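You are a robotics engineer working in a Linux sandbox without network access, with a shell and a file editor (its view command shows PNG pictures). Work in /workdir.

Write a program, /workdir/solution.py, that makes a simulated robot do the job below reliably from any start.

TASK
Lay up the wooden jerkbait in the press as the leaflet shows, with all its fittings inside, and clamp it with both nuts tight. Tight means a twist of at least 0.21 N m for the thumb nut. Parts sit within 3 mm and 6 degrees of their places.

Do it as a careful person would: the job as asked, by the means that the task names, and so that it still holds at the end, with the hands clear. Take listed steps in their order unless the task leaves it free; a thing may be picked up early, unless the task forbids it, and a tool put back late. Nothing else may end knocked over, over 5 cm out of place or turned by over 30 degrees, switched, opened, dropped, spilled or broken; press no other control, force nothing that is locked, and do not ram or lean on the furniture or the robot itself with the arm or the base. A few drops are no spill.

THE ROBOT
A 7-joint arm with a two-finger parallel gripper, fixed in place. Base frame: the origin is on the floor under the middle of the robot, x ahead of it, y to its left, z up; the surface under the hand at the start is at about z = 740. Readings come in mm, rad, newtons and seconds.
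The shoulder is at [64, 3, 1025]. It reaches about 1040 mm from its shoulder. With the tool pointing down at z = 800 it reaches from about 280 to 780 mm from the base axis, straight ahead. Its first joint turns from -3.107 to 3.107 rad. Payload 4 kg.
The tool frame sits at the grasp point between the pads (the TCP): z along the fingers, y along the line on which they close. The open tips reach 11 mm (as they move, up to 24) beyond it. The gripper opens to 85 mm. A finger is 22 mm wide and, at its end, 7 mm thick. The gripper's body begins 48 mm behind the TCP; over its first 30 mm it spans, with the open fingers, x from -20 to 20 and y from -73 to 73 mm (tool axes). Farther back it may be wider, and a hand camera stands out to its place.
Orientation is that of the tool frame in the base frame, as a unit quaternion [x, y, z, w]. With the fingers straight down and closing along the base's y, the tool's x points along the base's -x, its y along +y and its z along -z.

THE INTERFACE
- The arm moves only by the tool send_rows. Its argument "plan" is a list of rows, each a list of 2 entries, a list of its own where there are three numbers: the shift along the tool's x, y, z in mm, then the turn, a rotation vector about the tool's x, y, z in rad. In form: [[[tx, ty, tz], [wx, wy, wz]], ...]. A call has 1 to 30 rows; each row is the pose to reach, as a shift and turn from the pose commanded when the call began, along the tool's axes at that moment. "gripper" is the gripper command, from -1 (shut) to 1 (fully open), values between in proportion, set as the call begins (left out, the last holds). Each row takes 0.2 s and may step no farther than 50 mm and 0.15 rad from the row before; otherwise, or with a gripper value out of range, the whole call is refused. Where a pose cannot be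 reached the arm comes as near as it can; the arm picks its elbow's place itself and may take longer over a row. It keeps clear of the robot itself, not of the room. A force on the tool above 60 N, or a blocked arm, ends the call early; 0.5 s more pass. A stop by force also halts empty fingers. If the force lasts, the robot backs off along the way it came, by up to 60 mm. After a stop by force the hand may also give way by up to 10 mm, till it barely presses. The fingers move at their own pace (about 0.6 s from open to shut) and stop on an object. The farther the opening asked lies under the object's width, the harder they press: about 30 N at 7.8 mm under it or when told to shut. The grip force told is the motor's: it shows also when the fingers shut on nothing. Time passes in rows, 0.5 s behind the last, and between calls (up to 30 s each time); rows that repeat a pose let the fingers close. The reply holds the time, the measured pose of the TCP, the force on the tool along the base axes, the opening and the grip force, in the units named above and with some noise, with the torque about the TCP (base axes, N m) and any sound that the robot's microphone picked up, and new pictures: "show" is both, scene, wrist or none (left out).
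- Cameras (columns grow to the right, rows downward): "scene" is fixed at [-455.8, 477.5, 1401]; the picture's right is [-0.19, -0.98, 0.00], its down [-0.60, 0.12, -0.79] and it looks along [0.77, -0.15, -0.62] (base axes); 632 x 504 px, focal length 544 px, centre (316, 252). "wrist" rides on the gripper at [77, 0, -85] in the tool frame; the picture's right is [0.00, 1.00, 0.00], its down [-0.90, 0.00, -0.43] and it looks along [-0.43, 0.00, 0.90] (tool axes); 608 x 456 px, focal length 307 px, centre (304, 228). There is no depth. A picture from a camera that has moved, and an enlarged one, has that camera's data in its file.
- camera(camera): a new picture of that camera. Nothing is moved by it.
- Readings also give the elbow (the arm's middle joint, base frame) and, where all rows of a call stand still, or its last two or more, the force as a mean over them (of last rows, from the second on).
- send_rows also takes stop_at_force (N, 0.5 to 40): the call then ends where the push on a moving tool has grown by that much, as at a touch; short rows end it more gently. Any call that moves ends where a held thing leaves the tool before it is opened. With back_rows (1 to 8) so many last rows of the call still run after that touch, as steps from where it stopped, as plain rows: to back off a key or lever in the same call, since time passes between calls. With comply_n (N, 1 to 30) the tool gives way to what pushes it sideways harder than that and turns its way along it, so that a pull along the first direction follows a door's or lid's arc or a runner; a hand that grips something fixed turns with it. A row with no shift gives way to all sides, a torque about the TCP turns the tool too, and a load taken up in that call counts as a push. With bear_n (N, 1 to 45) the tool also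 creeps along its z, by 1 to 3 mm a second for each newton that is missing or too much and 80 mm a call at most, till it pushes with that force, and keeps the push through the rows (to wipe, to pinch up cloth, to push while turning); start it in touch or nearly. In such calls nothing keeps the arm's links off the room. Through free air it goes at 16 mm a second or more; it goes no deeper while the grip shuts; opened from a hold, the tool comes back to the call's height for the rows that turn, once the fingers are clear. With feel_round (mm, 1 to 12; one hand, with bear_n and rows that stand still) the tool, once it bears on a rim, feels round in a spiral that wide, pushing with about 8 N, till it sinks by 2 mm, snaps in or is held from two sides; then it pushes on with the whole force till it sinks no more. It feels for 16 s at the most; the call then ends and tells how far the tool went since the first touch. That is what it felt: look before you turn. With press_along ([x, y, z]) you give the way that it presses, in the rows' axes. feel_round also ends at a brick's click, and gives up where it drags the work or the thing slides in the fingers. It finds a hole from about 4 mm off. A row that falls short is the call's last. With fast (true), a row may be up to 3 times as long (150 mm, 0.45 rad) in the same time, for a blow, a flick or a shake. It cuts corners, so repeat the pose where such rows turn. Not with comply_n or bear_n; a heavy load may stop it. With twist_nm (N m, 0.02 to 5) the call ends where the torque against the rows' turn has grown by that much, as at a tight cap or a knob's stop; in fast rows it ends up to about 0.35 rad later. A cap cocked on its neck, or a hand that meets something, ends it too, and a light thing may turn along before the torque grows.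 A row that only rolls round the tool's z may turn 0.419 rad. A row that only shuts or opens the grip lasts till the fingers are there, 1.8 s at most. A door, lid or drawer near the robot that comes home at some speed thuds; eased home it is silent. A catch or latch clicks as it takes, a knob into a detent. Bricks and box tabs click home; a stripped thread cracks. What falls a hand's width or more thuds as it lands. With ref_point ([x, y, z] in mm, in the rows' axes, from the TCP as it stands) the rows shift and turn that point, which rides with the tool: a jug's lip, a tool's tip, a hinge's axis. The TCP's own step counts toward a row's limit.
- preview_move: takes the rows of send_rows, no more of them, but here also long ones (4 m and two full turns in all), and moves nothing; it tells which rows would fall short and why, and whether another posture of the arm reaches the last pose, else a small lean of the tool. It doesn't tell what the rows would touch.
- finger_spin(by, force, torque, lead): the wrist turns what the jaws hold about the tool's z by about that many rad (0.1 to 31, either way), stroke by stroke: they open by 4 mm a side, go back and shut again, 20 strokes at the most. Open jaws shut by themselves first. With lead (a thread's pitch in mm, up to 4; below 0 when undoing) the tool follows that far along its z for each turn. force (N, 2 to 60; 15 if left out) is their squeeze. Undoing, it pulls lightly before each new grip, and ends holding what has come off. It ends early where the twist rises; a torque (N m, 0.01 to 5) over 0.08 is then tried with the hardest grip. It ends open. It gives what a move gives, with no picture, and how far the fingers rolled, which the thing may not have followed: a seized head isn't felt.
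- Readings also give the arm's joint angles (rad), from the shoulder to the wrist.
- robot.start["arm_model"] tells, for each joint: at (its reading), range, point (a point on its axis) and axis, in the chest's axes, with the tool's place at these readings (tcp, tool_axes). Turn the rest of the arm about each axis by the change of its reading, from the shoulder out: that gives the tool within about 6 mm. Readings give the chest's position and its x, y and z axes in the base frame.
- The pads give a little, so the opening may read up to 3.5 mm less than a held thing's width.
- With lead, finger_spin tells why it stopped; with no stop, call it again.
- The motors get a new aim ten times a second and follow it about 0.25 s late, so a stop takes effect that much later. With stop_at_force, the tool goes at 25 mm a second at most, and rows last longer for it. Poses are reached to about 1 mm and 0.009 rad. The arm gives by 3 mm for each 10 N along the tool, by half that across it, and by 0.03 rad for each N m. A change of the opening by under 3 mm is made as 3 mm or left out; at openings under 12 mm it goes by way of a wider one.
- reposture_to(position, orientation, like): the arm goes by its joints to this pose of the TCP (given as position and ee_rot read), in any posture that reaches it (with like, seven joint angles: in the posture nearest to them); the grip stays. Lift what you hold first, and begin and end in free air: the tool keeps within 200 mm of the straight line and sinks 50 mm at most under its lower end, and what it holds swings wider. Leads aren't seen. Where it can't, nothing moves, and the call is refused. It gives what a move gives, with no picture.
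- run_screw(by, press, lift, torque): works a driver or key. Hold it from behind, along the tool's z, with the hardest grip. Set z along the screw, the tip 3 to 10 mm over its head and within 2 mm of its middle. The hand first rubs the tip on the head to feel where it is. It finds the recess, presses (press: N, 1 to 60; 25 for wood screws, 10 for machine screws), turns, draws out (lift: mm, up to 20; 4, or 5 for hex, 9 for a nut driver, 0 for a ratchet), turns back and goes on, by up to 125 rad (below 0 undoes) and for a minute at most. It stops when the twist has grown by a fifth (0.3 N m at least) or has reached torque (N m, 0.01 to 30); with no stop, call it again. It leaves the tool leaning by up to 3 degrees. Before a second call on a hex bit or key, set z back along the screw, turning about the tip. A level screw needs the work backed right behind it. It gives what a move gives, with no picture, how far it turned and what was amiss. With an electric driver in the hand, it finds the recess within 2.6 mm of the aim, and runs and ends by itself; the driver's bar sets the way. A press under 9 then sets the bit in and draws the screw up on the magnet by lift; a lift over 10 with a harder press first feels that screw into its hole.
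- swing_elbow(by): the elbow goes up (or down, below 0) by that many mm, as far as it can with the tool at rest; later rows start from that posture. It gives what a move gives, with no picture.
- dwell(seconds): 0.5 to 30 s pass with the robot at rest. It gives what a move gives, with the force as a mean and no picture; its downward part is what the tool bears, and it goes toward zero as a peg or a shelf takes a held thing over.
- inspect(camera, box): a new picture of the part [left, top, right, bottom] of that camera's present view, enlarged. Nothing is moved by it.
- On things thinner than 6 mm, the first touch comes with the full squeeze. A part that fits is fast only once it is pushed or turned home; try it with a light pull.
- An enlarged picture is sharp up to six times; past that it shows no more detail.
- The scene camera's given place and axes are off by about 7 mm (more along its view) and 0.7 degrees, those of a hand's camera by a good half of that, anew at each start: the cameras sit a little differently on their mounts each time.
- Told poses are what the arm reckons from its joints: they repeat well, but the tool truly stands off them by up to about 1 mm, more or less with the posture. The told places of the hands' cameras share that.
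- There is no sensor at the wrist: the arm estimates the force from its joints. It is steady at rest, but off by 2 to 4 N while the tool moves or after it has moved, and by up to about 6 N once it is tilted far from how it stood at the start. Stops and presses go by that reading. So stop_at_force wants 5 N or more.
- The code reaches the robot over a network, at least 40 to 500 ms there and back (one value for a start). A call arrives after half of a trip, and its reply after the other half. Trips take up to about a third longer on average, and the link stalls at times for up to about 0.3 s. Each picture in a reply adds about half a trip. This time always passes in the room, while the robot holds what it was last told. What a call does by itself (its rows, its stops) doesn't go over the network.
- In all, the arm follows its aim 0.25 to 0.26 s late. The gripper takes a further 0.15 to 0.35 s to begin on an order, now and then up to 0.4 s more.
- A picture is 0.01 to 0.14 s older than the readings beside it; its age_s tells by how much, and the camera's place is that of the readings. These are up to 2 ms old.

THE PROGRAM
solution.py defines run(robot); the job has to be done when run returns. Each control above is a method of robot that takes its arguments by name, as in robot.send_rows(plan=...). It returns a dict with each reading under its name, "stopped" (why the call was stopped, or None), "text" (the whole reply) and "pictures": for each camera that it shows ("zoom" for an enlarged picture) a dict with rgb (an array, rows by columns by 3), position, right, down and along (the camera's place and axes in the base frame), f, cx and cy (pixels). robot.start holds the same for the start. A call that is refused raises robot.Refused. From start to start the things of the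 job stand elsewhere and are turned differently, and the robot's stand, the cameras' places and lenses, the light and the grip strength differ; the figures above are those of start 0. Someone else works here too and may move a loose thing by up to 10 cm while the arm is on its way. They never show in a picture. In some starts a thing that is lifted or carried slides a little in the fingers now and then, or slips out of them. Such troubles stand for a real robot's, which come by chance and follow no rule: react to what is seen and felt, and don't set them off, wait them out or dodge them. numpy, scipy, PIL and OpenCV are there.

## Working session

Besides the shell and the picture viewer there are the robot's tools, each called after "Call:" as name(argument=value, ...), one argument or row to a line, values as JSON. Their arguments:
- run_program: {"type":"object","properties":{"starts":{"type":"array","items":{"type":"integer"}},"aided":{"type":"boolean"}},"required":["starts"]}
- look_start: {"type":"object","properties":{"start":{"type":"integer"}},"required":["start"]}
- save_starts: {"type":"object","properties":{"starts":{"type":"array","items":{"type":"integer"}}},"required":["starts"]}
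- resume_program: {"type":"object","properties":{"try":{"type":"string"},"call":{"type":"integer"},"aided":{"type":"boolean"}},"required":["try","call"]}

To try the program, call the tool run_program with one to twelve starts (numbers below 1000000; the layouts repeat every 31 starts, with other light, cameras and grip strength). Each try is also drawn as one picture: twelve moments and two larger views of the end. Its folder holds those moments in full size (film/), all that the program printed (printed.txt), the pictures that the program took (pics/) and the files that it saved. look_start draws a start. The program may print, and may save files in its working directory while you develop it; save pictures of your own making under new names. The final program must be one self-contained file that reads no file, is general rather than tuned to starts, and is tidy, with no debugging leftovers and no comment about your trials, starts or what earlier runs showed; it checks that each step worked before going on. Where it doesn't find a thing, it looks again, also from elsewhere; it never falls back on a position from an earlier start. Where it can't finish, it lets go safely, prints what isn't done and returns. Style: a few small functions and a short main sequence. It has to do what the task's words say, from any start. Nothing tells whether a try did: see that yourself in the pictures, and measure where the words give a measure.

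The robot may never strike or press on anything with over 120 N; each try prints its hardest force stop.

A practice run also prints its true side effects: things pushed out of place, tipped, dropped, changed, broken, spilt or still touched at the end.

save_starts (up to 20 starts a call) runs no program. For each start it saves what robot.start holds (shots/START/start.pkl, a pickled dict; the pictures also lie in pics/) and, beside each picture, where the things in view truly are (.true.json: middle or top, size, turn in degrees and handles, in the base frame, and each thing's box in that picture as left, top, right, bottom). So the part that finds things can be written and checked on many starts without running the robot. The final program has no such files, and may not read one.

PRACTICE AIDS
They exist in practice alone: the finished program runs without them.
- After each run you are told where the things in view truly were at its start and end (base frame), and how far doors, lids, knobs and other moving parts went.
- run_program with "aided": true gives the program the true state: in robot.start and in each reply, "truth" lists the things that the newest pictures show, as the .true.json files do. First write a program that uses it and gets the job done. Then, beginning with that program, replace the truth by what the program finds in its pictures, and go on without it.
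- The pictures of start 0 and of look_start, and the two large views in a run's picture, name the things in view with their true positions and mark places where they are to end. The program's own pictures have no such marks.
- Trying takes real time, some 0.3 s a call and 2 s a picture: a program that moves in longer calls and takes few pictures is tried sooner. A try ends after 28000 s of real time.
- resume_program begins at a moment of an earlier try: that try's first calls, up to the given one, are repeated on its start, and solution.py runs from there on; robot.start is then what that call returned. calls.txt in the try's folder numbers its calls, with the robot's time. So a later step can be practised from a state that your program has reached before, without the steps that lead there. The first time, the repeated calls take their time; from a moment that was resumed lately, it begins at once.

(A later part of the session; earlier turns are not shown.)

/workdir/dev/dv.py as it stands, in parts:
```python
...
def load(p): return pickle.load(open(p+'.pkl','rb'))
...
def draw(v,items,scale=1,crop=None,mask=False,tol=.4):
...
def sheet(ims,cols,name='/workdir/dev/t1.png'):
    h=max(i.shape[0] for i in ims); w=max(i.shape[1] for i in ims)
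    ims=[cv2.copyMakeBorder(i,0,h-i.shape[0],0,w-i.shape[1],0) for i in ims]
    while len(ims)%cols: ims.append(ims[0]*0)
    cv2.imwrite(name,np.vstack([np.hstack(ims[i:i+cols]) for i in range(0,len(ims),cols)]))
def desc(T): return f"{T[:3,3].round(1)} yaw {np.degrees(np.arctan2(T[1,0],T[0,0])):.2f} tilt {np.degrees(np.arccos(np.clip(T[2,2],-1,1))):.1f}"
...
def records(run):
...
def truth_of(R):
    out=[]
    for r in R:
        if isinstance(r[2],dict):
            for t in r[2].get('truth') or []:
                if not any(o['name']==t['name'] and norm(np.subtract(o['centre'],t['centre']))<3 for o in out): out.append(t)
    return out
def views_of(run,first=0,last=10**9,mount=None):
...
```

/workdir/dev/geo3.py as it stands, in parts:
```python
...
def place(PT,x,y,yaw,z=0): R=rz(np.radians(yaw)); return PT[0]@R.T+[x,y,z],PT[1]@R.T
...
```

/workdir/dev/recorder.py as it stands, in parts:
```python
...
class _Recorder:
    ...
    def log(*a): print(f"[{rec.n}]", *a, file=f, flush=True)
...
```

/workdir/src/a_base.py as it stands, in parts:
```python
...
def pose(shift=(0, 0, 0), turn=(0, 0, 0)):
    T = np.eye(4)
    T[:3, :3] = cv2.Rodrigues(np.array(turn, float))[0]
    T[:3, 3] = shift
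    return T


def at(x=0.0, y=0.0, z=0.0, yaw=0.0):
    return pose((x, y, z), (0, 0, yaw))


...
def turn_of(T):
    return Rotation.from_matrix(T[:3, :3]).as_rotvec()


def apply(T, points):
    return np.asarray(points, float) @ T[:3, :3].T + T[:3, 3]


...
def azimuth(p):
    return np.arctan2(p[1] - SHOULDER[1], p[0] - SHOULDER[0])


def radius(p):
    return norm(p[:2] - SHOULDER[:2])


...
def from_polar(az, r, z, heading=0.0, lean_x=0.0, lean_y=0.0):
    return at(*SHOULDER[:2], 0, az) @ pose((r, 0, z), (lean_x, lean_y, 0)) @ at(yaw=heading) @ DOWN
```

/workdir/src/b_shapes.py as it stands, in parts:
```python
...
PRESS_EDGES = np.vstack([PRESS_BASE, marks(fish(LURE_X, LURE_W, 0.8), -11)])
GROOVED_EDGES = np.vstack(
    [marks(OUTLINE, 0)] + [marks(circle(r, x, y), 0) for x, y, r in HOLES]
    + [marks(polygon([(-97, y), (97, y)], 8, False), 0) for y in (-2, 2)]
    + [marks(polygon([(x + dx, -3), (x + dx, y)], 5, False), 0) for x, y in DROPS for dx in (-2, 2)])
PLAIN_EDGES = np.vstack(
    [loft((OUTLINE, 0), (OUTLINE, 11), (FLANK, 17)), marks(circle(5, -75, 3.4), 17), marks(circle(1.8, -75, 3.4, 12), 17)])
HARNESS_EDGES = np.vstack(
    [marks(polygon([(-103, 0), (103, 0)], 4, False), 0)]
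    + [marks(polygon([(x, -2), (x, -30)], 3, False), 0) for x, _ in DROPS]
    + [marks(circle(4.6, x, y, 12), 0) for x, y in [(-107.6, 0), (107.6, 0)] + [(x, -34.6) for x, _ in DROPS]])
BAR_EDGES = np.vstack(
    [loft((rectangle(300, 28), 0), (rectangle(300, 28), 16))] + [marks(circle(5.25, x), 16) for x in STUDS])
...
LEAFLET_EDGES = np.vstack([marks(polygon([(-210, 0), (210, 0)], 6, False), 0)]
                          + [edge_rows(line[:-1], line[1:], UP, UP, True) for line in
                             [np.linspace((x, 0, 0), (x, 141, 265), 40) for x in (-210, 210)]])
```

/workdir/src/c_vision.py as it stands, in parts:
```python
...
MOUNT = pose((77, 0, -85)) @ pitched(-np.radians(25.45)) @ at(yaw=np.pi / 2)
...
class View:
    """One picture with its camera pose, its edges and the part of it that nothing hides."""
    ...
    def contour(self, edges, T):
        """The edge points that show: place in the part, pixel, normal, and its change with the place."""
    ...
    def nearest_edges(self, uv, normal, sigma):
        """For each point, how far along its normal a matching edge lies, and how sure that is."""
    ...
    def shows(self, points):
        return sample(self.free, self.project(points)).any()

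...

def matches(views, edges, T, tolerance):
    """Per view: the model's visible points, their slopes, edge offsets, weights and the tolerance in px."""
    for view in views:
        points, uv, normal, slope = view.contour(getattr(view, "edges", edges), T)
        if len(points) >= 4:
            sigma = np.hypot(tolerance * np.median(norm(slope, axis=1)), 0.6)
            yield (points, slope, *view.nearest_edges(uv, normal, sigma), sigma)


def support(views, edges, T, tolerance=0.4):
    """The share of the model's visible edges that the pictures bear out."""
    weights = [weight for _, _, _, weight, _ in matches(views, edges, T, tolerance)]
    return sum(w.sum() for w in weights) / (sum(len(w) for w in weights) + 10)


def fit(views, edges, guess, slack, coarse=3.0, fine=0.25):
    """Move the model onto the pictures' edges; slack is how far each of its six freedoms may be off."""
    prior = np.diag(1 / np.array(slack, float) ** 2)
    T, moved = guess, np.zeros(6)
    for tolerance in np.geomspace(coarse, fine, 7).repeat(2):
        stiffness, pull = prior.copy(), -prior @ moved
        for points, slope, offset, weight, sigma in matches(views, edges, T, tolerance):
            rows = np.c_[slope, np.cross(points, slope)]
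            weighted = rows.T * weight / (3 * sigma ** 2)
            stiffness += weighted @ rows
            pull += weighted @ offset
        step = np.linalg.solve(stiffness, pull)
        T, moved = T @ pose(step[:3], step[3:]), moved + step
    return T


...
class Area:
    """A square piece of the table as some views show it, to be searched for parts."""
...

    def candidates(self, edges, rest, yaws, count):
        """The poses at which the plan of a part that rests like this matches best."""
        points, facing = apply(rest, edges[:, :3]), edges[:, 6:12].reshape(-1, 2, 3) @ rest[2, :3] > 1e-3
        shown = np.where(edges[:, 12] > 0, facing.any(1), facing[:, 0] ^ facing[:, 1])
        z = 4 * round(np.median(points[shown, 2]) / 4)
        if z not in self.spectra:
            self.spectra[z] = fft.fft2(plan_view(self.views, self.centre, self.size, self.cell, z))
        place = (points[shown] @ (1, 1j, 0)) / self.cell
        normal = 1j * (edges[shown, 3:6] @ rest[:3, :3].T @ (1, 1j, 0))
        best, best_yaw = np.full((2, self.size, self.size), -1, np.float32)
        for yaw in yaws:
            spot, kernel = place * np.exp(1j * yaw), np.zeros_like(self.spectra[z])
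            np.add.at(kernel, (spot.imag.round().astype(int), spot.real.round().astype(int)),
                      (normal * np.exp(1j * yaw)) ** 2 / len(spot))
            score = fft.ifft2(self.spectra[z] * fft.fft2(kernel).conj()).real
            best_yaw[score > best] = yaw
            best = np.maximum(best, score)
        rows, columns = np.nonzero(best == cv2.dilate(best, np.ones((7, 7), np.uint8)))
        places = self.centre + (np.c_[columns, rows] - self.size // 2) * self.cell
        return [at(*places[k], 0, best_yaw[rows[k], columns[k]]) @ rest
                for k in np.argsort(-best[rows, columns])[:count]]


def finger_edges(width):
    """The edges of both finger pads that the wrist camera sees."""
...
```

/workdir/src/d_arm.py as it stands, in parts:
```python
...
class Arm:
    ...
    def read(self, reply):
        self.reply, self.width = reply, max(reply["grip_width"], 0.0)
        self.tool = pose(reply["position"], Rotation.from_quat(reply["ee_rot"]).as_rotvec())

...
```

```bash
cd /workdir; cat > dev/t_cal2.py <<'E'
from dv import *
J=np.load('joint.npy'); print(J[:7])
for i,s in enumerate([5,2,14,19]):
    m=J[7+10*i:13+10*i]; ref=MOUNT@pose(m[:3],m[3:]/100); E0=MOUNT@inv(ref); V={}
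    for g in [1,0,-0.6,0.5,1.0]:
        for k in (-1,1):
            d=load(f'/workdir/runs/008_start{s}/grip{g}_{k}'); w=load(f'/workdir/runs/008_start{s}/grip{g}')['extra']
            v=View(d['pic'],MOUNT); v.edges=finger_edges(w); V[str(g),k]=v
    print(s,[round(V[str(g),1].f/307,1) for g in (1,0,-0.6)])
    for sub in (['1','0','-0.6','0.5','1.0'],['1','-0.6'],['1'],['1.0'],['0'],['0.5'],['-0.6']):
        vs=[v for k,v in V.items() if k[0] in sub]; E=fit(vs,None,E0,(5,5,5,.01,.01,.01),1,.05); D=inv(E0)@E
        print('  ',sub,apply(D,[0,0,20])-[0,0,20],turn_of(D)*1000,round(support(vs,None,E,.15),2))
E
cd dev; python3 t_cal2.py
```

```text
[24.78  5.83  0.08  1.54  6.55 37.56  5.03]
5 [3.8, 3.8, 3.8]
   ['1', '0', '-0.6', '0.5', '1.0'] [0.02 0.   0.75] [0.5  0.2  0.71] 0.93
   ['1', '-0.6'] [0.03 0.01 0.74] [1.07 0.21 1.48] 0.93
   ['1'] [0.03 0.   0.78] [0.6  0.96 0.9 ] 0.9
   ['1.0'] [0.09 0.01 0.63] [0.57 0.27 0.89] 0.91
   ['0'] [-0.05 -0.    0.89] [0.1  1.78 0.37] 0.88
   ['0.5'] [-0.07  0.    0.94] [0.11 2.08 0.41] 0.89
   ['-0.6'] [0.36 0.01 0.17] [ 0.3  -4.81  0.66] 0.94
2 [3.8, 3.8, 3.8]
   ['1', '0', '-0.6', '0.5', '1.0'] [-0.01 -0.    0.74] [-0.09 -0.52 -0.19] 0.81
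   ['1', '-0.6'] [ 0.08 -0.04  0.6 ] [-3.38 -1.21 -3.73] 0.69
   ['1'] [0.04 0.   0.57] [-0.08 -1.99 -0.18] 0.88
   ['1.0'] [-0.05 -0.    0.83] [-0.1   0.07 -0.15] 0.88
   ['0'] [-0.13 -0.01  0.91] [ 0.19  0.18 -0.7 ] 0.87
   ['0.5'] [-0.02 -0.01  0.67] [-0.11 -1.5  -0.32] 0.87
   ['-0.6'] [-1.19 -0.05  2.71] [-1.23 14.56 -0.32] 0.89
14 [3.8, 3.8, 3.8]
   ['1', '0', '-0.6', '0.5', '1.0'] [-0.01 -0.    0.74] [-0.1  -0.27 -0.29] 0.92
   ['1', '-0.6'] [-0.05 -0.01  0.83] [-0.02  0.29 -0.16] 0.9
   ['1'] [-0.04 -0.02  0.8 ] [-0.29 -0.08 -0.6 ] 0.86
   ['1.0'] [0.01 0.   0.65] [-0.31 -1.11 -0.61] 0.85
   ['0'] [-0.08 -0.01  0.85] [ 0.02  0.26 -0.02] 0.89
   ['0.5'] [ 0.02 -0.    0.66] [ 0.04 -0.91 -0.1 ] 0.89
   ['-0.6'] [-0.11 -0.    0.96] [-0.14  1.38 -0.51] 0.89
19 [3.8, 3.8, 3.8]
   ['1', '0', '-0.6', '0.5', '1.0'] [ 0.01 -0.01  0.72] [-0.29  0.15 -0.47] 0.91
   ['1', '-0.6'] [ 0.01 -0.01  0.74] [-0.33  0.38 -0.48] 0.92
   ['1'] [-0.02 -0.01  0.79] [-0.61  0.27 -0.77] 0.9
   ['1.0'] [-0.1  -0.    0.98] [-0.26  1.63 -0.54] 0.9
   ['0'] [ 0.2  -0.01  0.29] [-0.17 -3.8  -0.25] 0.91
   ['0.5'] [ 0.08 -0.01  0.55] [ 0.04 -0.87  0.  ] 0.91
   ['-0.6'] [ 0.36 -0.02  0.11] [-0.11 -4.62 -0.25] 0.95
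```

```bash
cd /workdir; python3 - <<'E'
p='src/c_vision.py'; s=open(p).read()
i=s.index('def matches'); j=s.index('def fit(')
s=s[:i]+'''def matches(views, edges, T, tolerance):
    """Per view: the model's visible points, their slopes, normals, edge offsets, weights and the tolerance in px."""
    for view in views:
        points, uv, normal, slope = view.contour(getattr(view, "edges", edges), T)
        if len(points) >= 4:
            sigma = np.hypot(tolerance * np.median(norm(slope, axis=1)), 0.6)
            yield (points, slope, normal, *view.nearest_edges(uv, normal, sigma), sigma)


def support(views, edges, T, tolerance=0.3):
    """How well the pictures bear out the model (0 to 1); edges of every direction have to be there."""
    found, total = np.zeros((2, 3))
    for _, _, normal, _, weight, _ in matches(views, edges, T, tolerance):
        sector = (abs(np.angle(normal ** 2 * (normal ** 2).sum().conj())) * 0.95).astype(int)
        found += np.bincount(sector, weight, 3)
        total += np.bincount(sector, minlength=3)
    if not total.any():
        return 0.0
    return np.exp(np.average(np.log(found / (total + 5) + 0.05), weights=np.sqrt(total))) - 0.05


'''+s[j:]
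s=s.replace("for points, slope, offset, weight, sigma in matches","for points, slope, _, offset, weight, sigma in matches")
open(p,'w').write(s)
E
cat > dev/t_big.py <<'E'
from dv import *
Y=np.radians(np.arange(0,360,3.)); ims=[]
K={'glue press':(PRESS_EDGES,772),'grooved lure half':(GROOVED_EDGES,766),'plain lure half':(PLAIN_EDGES,749),'wire harness':(HARNESS_EDGES,762),'clamp bar':(BAR_EDGES,755),'jerkbait leaflet':(LEAFLET_EDGES,740)}
for s in map(int,sys.argv[1:]):
    vs=views_of(f'013_start{s}',8)[:20]; TT=truth_of(records(f'013_start{s}')[1])
    c=vs[8].camera[:3,3]; A=Area(vs,c,620,2.0); t=time.time()
    for n,(e,z) in K.items():
        C=[(P,[v for v in vs if v.shows(apply(P,e[::5,:3]))]) for P in A.candidates(e[:70] if 'leaf' in n else e,at(z=z),Y,25)]
        C.sort(key=lambda c:-support(c[1],e,c[0],2.0))
        F=[(fit(w,e,T,(10,10,5,.02,.05,.1),4),w) for T,w in C[:6]]; S=[support(w,e,T,.5) for T,w in F]; o=np.argsort(S)[::-1]
        tr=[t for t in TT if t['name']==n]; tr=tr[0] if tr else dict(centre=[0,0,0],yaw=0,tilt=0); P=F[o[0]][0]
        print(s,n[:7],(P[:3,3]-tr['centre']).round(1),desc(P).split(']')[1],np.array(S)[o[:4]],'|',tr['yaw'],tr['tilt'])
    print(round(time.time()-t,1))
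E
cd dev; python3 t_big.py 9 27 28 5 > /tmp/a.txt & python3 t_big.py 1 29 18 16 > /tmp/b.txt; wait; cat /tmp/a.txt /tmp/b.txt
```

```text
9 glue pr [-2.3 -1.5 -3.8]  yaw 21.06 tilt 0.5 [0.66 0.25 0.25 0.23] | 21.0 0
9 grooved [-1.  -1.6  8.7]  yaw -29.61 tilt 0.7 [0.74 0.26 0.26 0.25] | -30.0 0
9 plain l [-1.1 -1.7 -9.6]  yaw -29.44 tilt 0.5 [0.65 0.33 0.31 0.29] | -30.0 0
9 wire ha [ -77.2 -131.7    2. ]  yaw -29.81 tilt 1.1 [0.36 0.35 0.27 0.27] | -30.0 0
9 clamp b [-2.8 -0.6 -7.9]  yaw 42.00 tilt 0.6 [0.77 0.35 0.3  0.3 ] | 42.0 0
9 jerkbai [ -66.7  -71.5 -130.9]  yaw 134.52 tilt 1.6 [0.72 0.63 0.59 0.58] | -44.0 0
3.9
27 glue pr [ 0.6  0.2 -3.9]  yaw -146.75 tilt 0.2 [0.72 0.26 0.24 0.23] | -147.0 0
27 grooved [0.  0.7 8.4]  yaw -43.45 tilt 0.2 [0.82 0.27 0.24 0.24] | -44.0 0
27 plain l [ 0.4  1.2 -8.4]  yaw -43.42 tilt 0.9 [0.68 0.26 0.25 0.24] | -44.0 0
27 wire ha [12.3 13.1 -1.5]  yaw -43.55 tilt 0.7 [0.73 0.29 0.28 0.26] | -44.0 0
27 clamp b [-0.4 -0.5 -7.5]  yaw 50.86 tilt 0.2 [0.82 0.45 0.38 0.28] | 51.0 0
27 jerkbai [-303.  -427.1 -133.2]  yaw 134.99 tilt 0.1 [0.69 0.69 0.67 0.64] | -53.0 0
3.7
28 glue pr [-0.2  0.9 -4.8]  yaw 117.76 tilt 0.2 [0.73 0.28 0.26 0.23] | 118.0 0
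28 grooved [-1.3 -0.3  8.7]  yaw 148.45 tilt 0.6 [0.84 0.27 0.26 0.25] | 148.0 0
28 plain l [-1.4  0.  -8.8]  yaw -46.21 tilt 0.7 [0.69 0.26 0.26 0.25] | -46.0 0
28 wire ha [ 204.4 -644.1   -2. ]  yaw -44.80 tilt 0.5 [0.36 0.27 0.27 0.27] | -46.0 0
28 clamp b [-1.5  0.3 -8. ]  yaw 44.76 tilt 5.5 [0.85 0.31 0.28 0.28] | -135.0 5
28 jerkbai [-533.2  276.3 -131.6]  yaw 45.06 tilt 0.0 [0.66 0.64 0.62 0.61] | -39.0 0
3.8
5 glue pr [ 0.  -1.2 -2.9]  yaw -123.87 tilt 0.3 [0.67 0.32 0.3  0.23] | -124.0 0
5 grooved [ 1.4 -1.9 10.6]  yaw -59.29 tilt 0.4 [0.86 0.29 0.27 0.27] | -59.0 0
5 plain l [ 1.2 -2.5 -5.4]  yaw -59.28 tilt 0.5 [0.75 0.31 0.3  0.28] | -59.0 0
5 wire ha [-160.9 -188.5   -0.6]  yaw -45.13 tilt 0.1 [0.36 0.36 0.34 0.34] | -59.0 0
5 clamp b [-2.2 -1.7 -5.7]  yaw 43.66 tilt 1.0 [0.77 0.33 0.32 0.3 ] | 44.0 0
5 jerkbai [-405.  -326.5 -129.4]  yaw 134.58 tilt 0.5 [0.59 0.52 0.51 0.49] | -51.0 0
3.8
1 glue pr [-0.7 -2.2 -3.5]  yaw -138.79 tilt 0.7 [0.66 0.28 0.24 0.23] | -139.0 0
1 grooved [ 0.1 -2.7 10. ]  yaw -54.38 tilt 0.6 [0.87 0.27 0.25 0.25] | -54.0 0
1 plain l [ 0.1 -2.6 -6.8]  yaw -54.48 tilt 0.7 [0.74 0.3  0.29 0.28] | -54.0 0
1 wire ha [  71.9 -427.9   -0.5]  yaw -45.19 tilt 0.2 [0.42 0.33 0.32 0.3 ] | -54.0 0
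1 clamp b [-1.7 -0.5 -7.5]  yaw 58.20 tilt 0.6 [0.78 0.34 0.3  0.22] | -122.0 0
1 jerkbai [-257.1 -502.6 -131.5]  yaw 134.96 tilt 0.1 [0.66 0.59 0.57 0.51] | -56.0 0
3.8
29 glue pr [ 1.1 -1.5 -4.8]  yaw 68.10 tilt 0.1 [0.76 0.29 0.26 0.26] | 68.0 0
29 grooved [ 0.7 -1.5  8. ]  yaw -46.50 tilt 0.2 [0.89 0.26 0.25 0.24] | -46.0 0
29 plain l [ 1.4 -1.4 -8.4]  yaw -46.48 tilt 0.6 [0.73 0.34 0.32 0.32] | -46.0 0
29 wire ha [14.6 11.  -2.2]  yaw -46.62 tilt 0.3 [0.71 0.37 0.32 0.27] | -46.0 0
29 clamp b [-0.  -2.  -6.6]  yaw 47.09 tilt 0.5 [0.78 0.33 0.27 0.25] | 47.0 0
29 jerkbai [-128.6    0.5 -127. ]  yaw 131.32 tilt 1.2 [0.56 0.56 0.52 0.52] | -49.0 0
3.8
18 glue pr [-0.4 -0.6 -3.9]  yaw -147.30 tilt 0.1 [0.68 0.29 0.28 0.26] | -147.0 0
18 grooved [-0.3 -1.1  9.9]  yaw -25.52 tilt 0.1 [0.82 0.26 0.25 0.2 ] | -26.0 0
18 plain l [-0.6 -0.8 -6.9]  yaw -25.53 tilt 0.1 [0.74 0.27 0.27 0.25] | -26.0 0
18 wire ha [-121.3 -241.7   -6.5]  yaw -44.89 tilt 0.3 [0.35 0.33 0.32 0.3 ] | -26.0 0
18 clamp b [-2.6 -1.5 -7.2]  yaw 124.99 tilt 12.2 [0.82 0.26 0.23 0.22] | 125.0 13
18 jerkbai [-308.5 -421.7 -133.1]  yaw 135.00 tilt 0.1 [0.61 0.6  0.58 0.58] | -47.0 0
3.8
16 glue pr [-0.4 -0.5 -3. ]  yaw -1.70 tilt 0.0 [0.78 0.26 0.26 0.22] | -2.0 0
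16 grooved [-0.4 -1.2  9.1]  yaw -41.74 tilt 0.2 [0.9  0.28 0.26 0.25] | -42.0 0
16 plain l [ 0.5 -0.3 -7.8]  yaw -36.71 tilt 0.6 [0.72 0.29 0.27 0.26] | -37.0 0
16 wire ha [ 423.6 -259.2   -1.7]  yaw 138.39 tilt 0.6 [0.27 0.26 0.26 0.26] | -32.0 0
16 clamp b [-0.4 -1.1 -7.3]  yaw 48.41 tilt 0.2 [0.85 0.43 0.35 0.34] | 49.0 0
16 jerkbai [ -78.   -57.9 -130.5]  yaw 137.59 tilt 1.4 [0.69 0.68 0.67 0.62] | -41.0 0
3.7
```

```bash
cd /workdir; python3 - <<'E'
p='src/c_vision.py'; s=open(p).read()
i=s.index('        best, best_yaw = np.full((2'); j=s.index("            best_yaw[score > best]")
s=s[:i]+'''        lengthwise = (normal ** 2 * (normal ** 2).sum().conj()).real > 0.7 * abs((normal ** 2).sum())
        best, best_yaw = np.zeros((2, self.size, self.size), np.float32)
        for yaw in yaws:
            turn = np.exp(1j * yaw)
            score = np.prod([self.match(z, place[group] * turn, normal[group] * turn)
                             for group in (lengthwise, ~lengthwise) if group.any()], axis=0)
'''+s[j:]
s=s.replace('''    def candidates(self''','''    def match(self, z, places, normals):
        kernel = np.zeros_like(self.spectra[z])
        np.add.at(kernel, (places.imag.round().astype(int), places.real.round().astype(int)), normals ** 2 / len(places))
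        return np.maximum(fft.ifft2(self.spectra[z] * fft.fft2(kernel).conj()).real, 0)

    def candidates(self''')
s=s.replace("rows, columns = np.nonzero(best == cv2.dilate(best, np.ones((7, 7), np.uint8)))","rows, columns = np.nonzero((best > 0) & (best == cv2.dilate(best, np.ones((7, 7), np.uint8))))")
open(p,'w').write(s)
E
cat > dev/t_big.py <<'E'
from dv import *
Y=np.radians(np.arange(0,360,2.)); ims=[]
K={'glue press':(PRESS_EDGES,772),'wire harness':(HARNESS_EDGES,762),'jerkbait leaflet':(LEAFLET_EDGES,740)}
for s in map(int,sys.argv[1:]):
    vs=views_of(f'013_start{s}',8)[:20]; TT=truth_of(records(f'013_start{s}')[1])
    c=vs[8].camera[:3,3]; A=Area(vs,c,620,2.0); t=time.time()
    for n,(e,z) in K.items():
      for B in [A]+([Area(vs,np.array([t for t in TT if 'groo' in t['name']][0]['centre']),400,1.4)] if 'harn' in n else []):
        if 'leaf' in n:
            az=azimuth(PR[:3,3]); C=Area(vs,from_polar(az,radius(PR[:3,3])+200,0)[:3,3],330,2.0).candidates(e[:70],at(z=z),az-np.pi/2+np.arange(-.7,.7,.015),10)
        else: C=B.candidates(e,at(z=z),Y,25)
        C=[(P,[v for v in vs if v.shows(apply(P,e[::5,:3]))],i) for i,P in enumerate(C)]
        C.sort(key=lambda c:-support(c[1],e,c[0],2.0))
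        F=[(fit(w,e,T,(10,10,5,.02,.05,.1) if not 'leaf' in n else (15,10,1,.001,.001,.05),4 if not 'leaf' in n else 10),w,i) for T,w,i in C[:6]]; S=[support(w,e,T,.5) for T,w,i in F]; o=np.argsort(S)[::-1]
        tr=[t for t in TT if t['name']==n]; tr=tr[0] if tr else dict(centre=[0,0,0],yaw=0,tilt=0); P=F[o[0]][0]
        if 'press' in n: PR=P; continue
        print(s,n[:7],apply(inv(P),tr['centre']).round(1),desc(P).split(']')[1],np.array(S)[o[:4]],F[o[0]][2],'|',tr['yaw'],tr['tilt'])
        if s in(9,28) and B is A: ims+=[draw(v,[(e,P)]) for v in sorted(vs,key=lambda v:-len(v.contour(e,P)[0]))[:3]]
    print(round(time.time()-t,1))
if ims: sheet(ims[:6],3)
E
cd dev; python3 t_big.py 9 27 28 5 > /tmp/a.txt & python3 t_big.py 1 29 18 16 > /tmp/b.txt; wait; cat /tmp/a.txt /tmp/b.txt
```

```text
9 wire ha [  1.3 -14.3   1.7]  yaw -29.44 tilt 0.1 [0.71 0.27 0.23 0.22] 0 | -30.0 0
9 wire ha [  1.3 -14.3   1.7]  yaw -29.43 tilt 0.1 [0.71 0.39 0.36 0.27] 0 | -30.0 0
9 jerkbai [ -1.8  95.7 133.8]  yaw -44.36 tilt 0.0 [0.7  0.31 0.25 0.23] 0 | -44.0 0
5.3
27 wire ha [  0.1 -18.    1.3]  yaw -43.54 tilt 0.7 [0.73 0.38 0.37 0.36] 0 | -44.0 0
27 wire ha [  0.1 -18.    1.3]  yaw -43.55 tilt 0.7 [0.73 0.41 0.37 0.36] 0 | -44.0 0
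27 jerkbai [ -0.4  94.  131. ]  yaw -52.83 tilt 0.0 [0.61 0.61 0.61 0.53] 1 | -53.0 0
5.7
28 wire ha [  1.1 -16.8   1.4]  yaw -46.41 tilt 1.0 [0.7  0.37 0.36 0.31] 0 | -46.0 0
28 wire ha [  1.1 -16.8   1.4]  yaw -46.42 tilt 1.0 [0.7  0.48 0.39 0.38] 0 | -46.0 0
28 jerkbai [  0.8  95.2 130.9]  yaw -39.57 tilt 0.0 [0.7  0.7  0.69 0.29] 0 | -39.0 0
5.9
5 wire ha [ -2.3 -16.   -1. ]  yaw -59.47 tilt 0.6 [0.66 0.41 0.36 0.35] 0 | -59.0 0
5 wire ha [ -2.3 -16.   -1. ]  yaw -59.46 tilt 0.6 [0.67 0.41 0.38 0.34] 0 | -59.0 0
5 jerkbai [ -1.4  96.5 131.1]  yaw -51.45 tilt 0.0 [0.57 0.56 0.55 0.42] 0 | -51.0 0
5.5
1 wire ha [ -1.1 -16.2   0.5]  yaw -55.08 tilt 1.2 [0.69 0.33 0.33 0.28] 0 | -54.0 0
1 wire ha [ -1.1 -16.1   0.4]  yaw -55.09 tilt 1.2 [0.69 0.41 0.35 0.33] 0 | -54.0 0
1 jerkbai [ -0.9  97.2 130.3]  yaw -56.16 tilt 0.0 [0.7  0.32 0.3  0.25] 0 | -56.0 0
5.5
29 wire ha [ -2.  -18.1   2.3]  yaw -46.62 tilt 0.3 [0.72 0.37 0.36 0.29] 0 | -46.0 0
29 wire ha [ -2.  -18.1   2.3]  yaw -46.61 tilt 0.3 [0.71 0.45 0.38 0.37] 0 | -46.0 0
29 jerkbai [ -2.4  95.4 130.3]  yaw -49.33 tilt 0.0 [0.78 0.78 0.71 0.49] 0 | -49.0 0
5.8
18 wire ha [  0.5 -16.4   0.4]  yaw -25.47 tilt 0.3 [0.71 0.36 0.35 0.32] 0 | -26.0 0
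18 wire ha [  0.5 -16.4   0.4]  yaw -25.47 tilt 0.3 [0.71 0.37 0.35 0.33] 0 | -26.0 0
18 jerkbai [ -0.1  95.8 130.3]  yaw -47.18 tilt 0.0 [0.73 0.73 0.46 0.38] 0 | -47.0 0
6.1
16 wire ha [ -0.4 -15.7   0.2]  yaw -31.28 tilt 0.8 [0.65 0.4  0.3  0.26] 0 | -32.0 0
16 wire ha [  0.  -15.7   0.6]  yaw -31.46 tilt 0.7 [0.7  0.64 0.41 0.27] 4 | -32.0 0
16 jerkbai [  9.5  93.  133.7]  yaw -41.55 tilt 0.0 [0.62 0.6  0.6  0.57] 2 | -41.0 0
5.9
```

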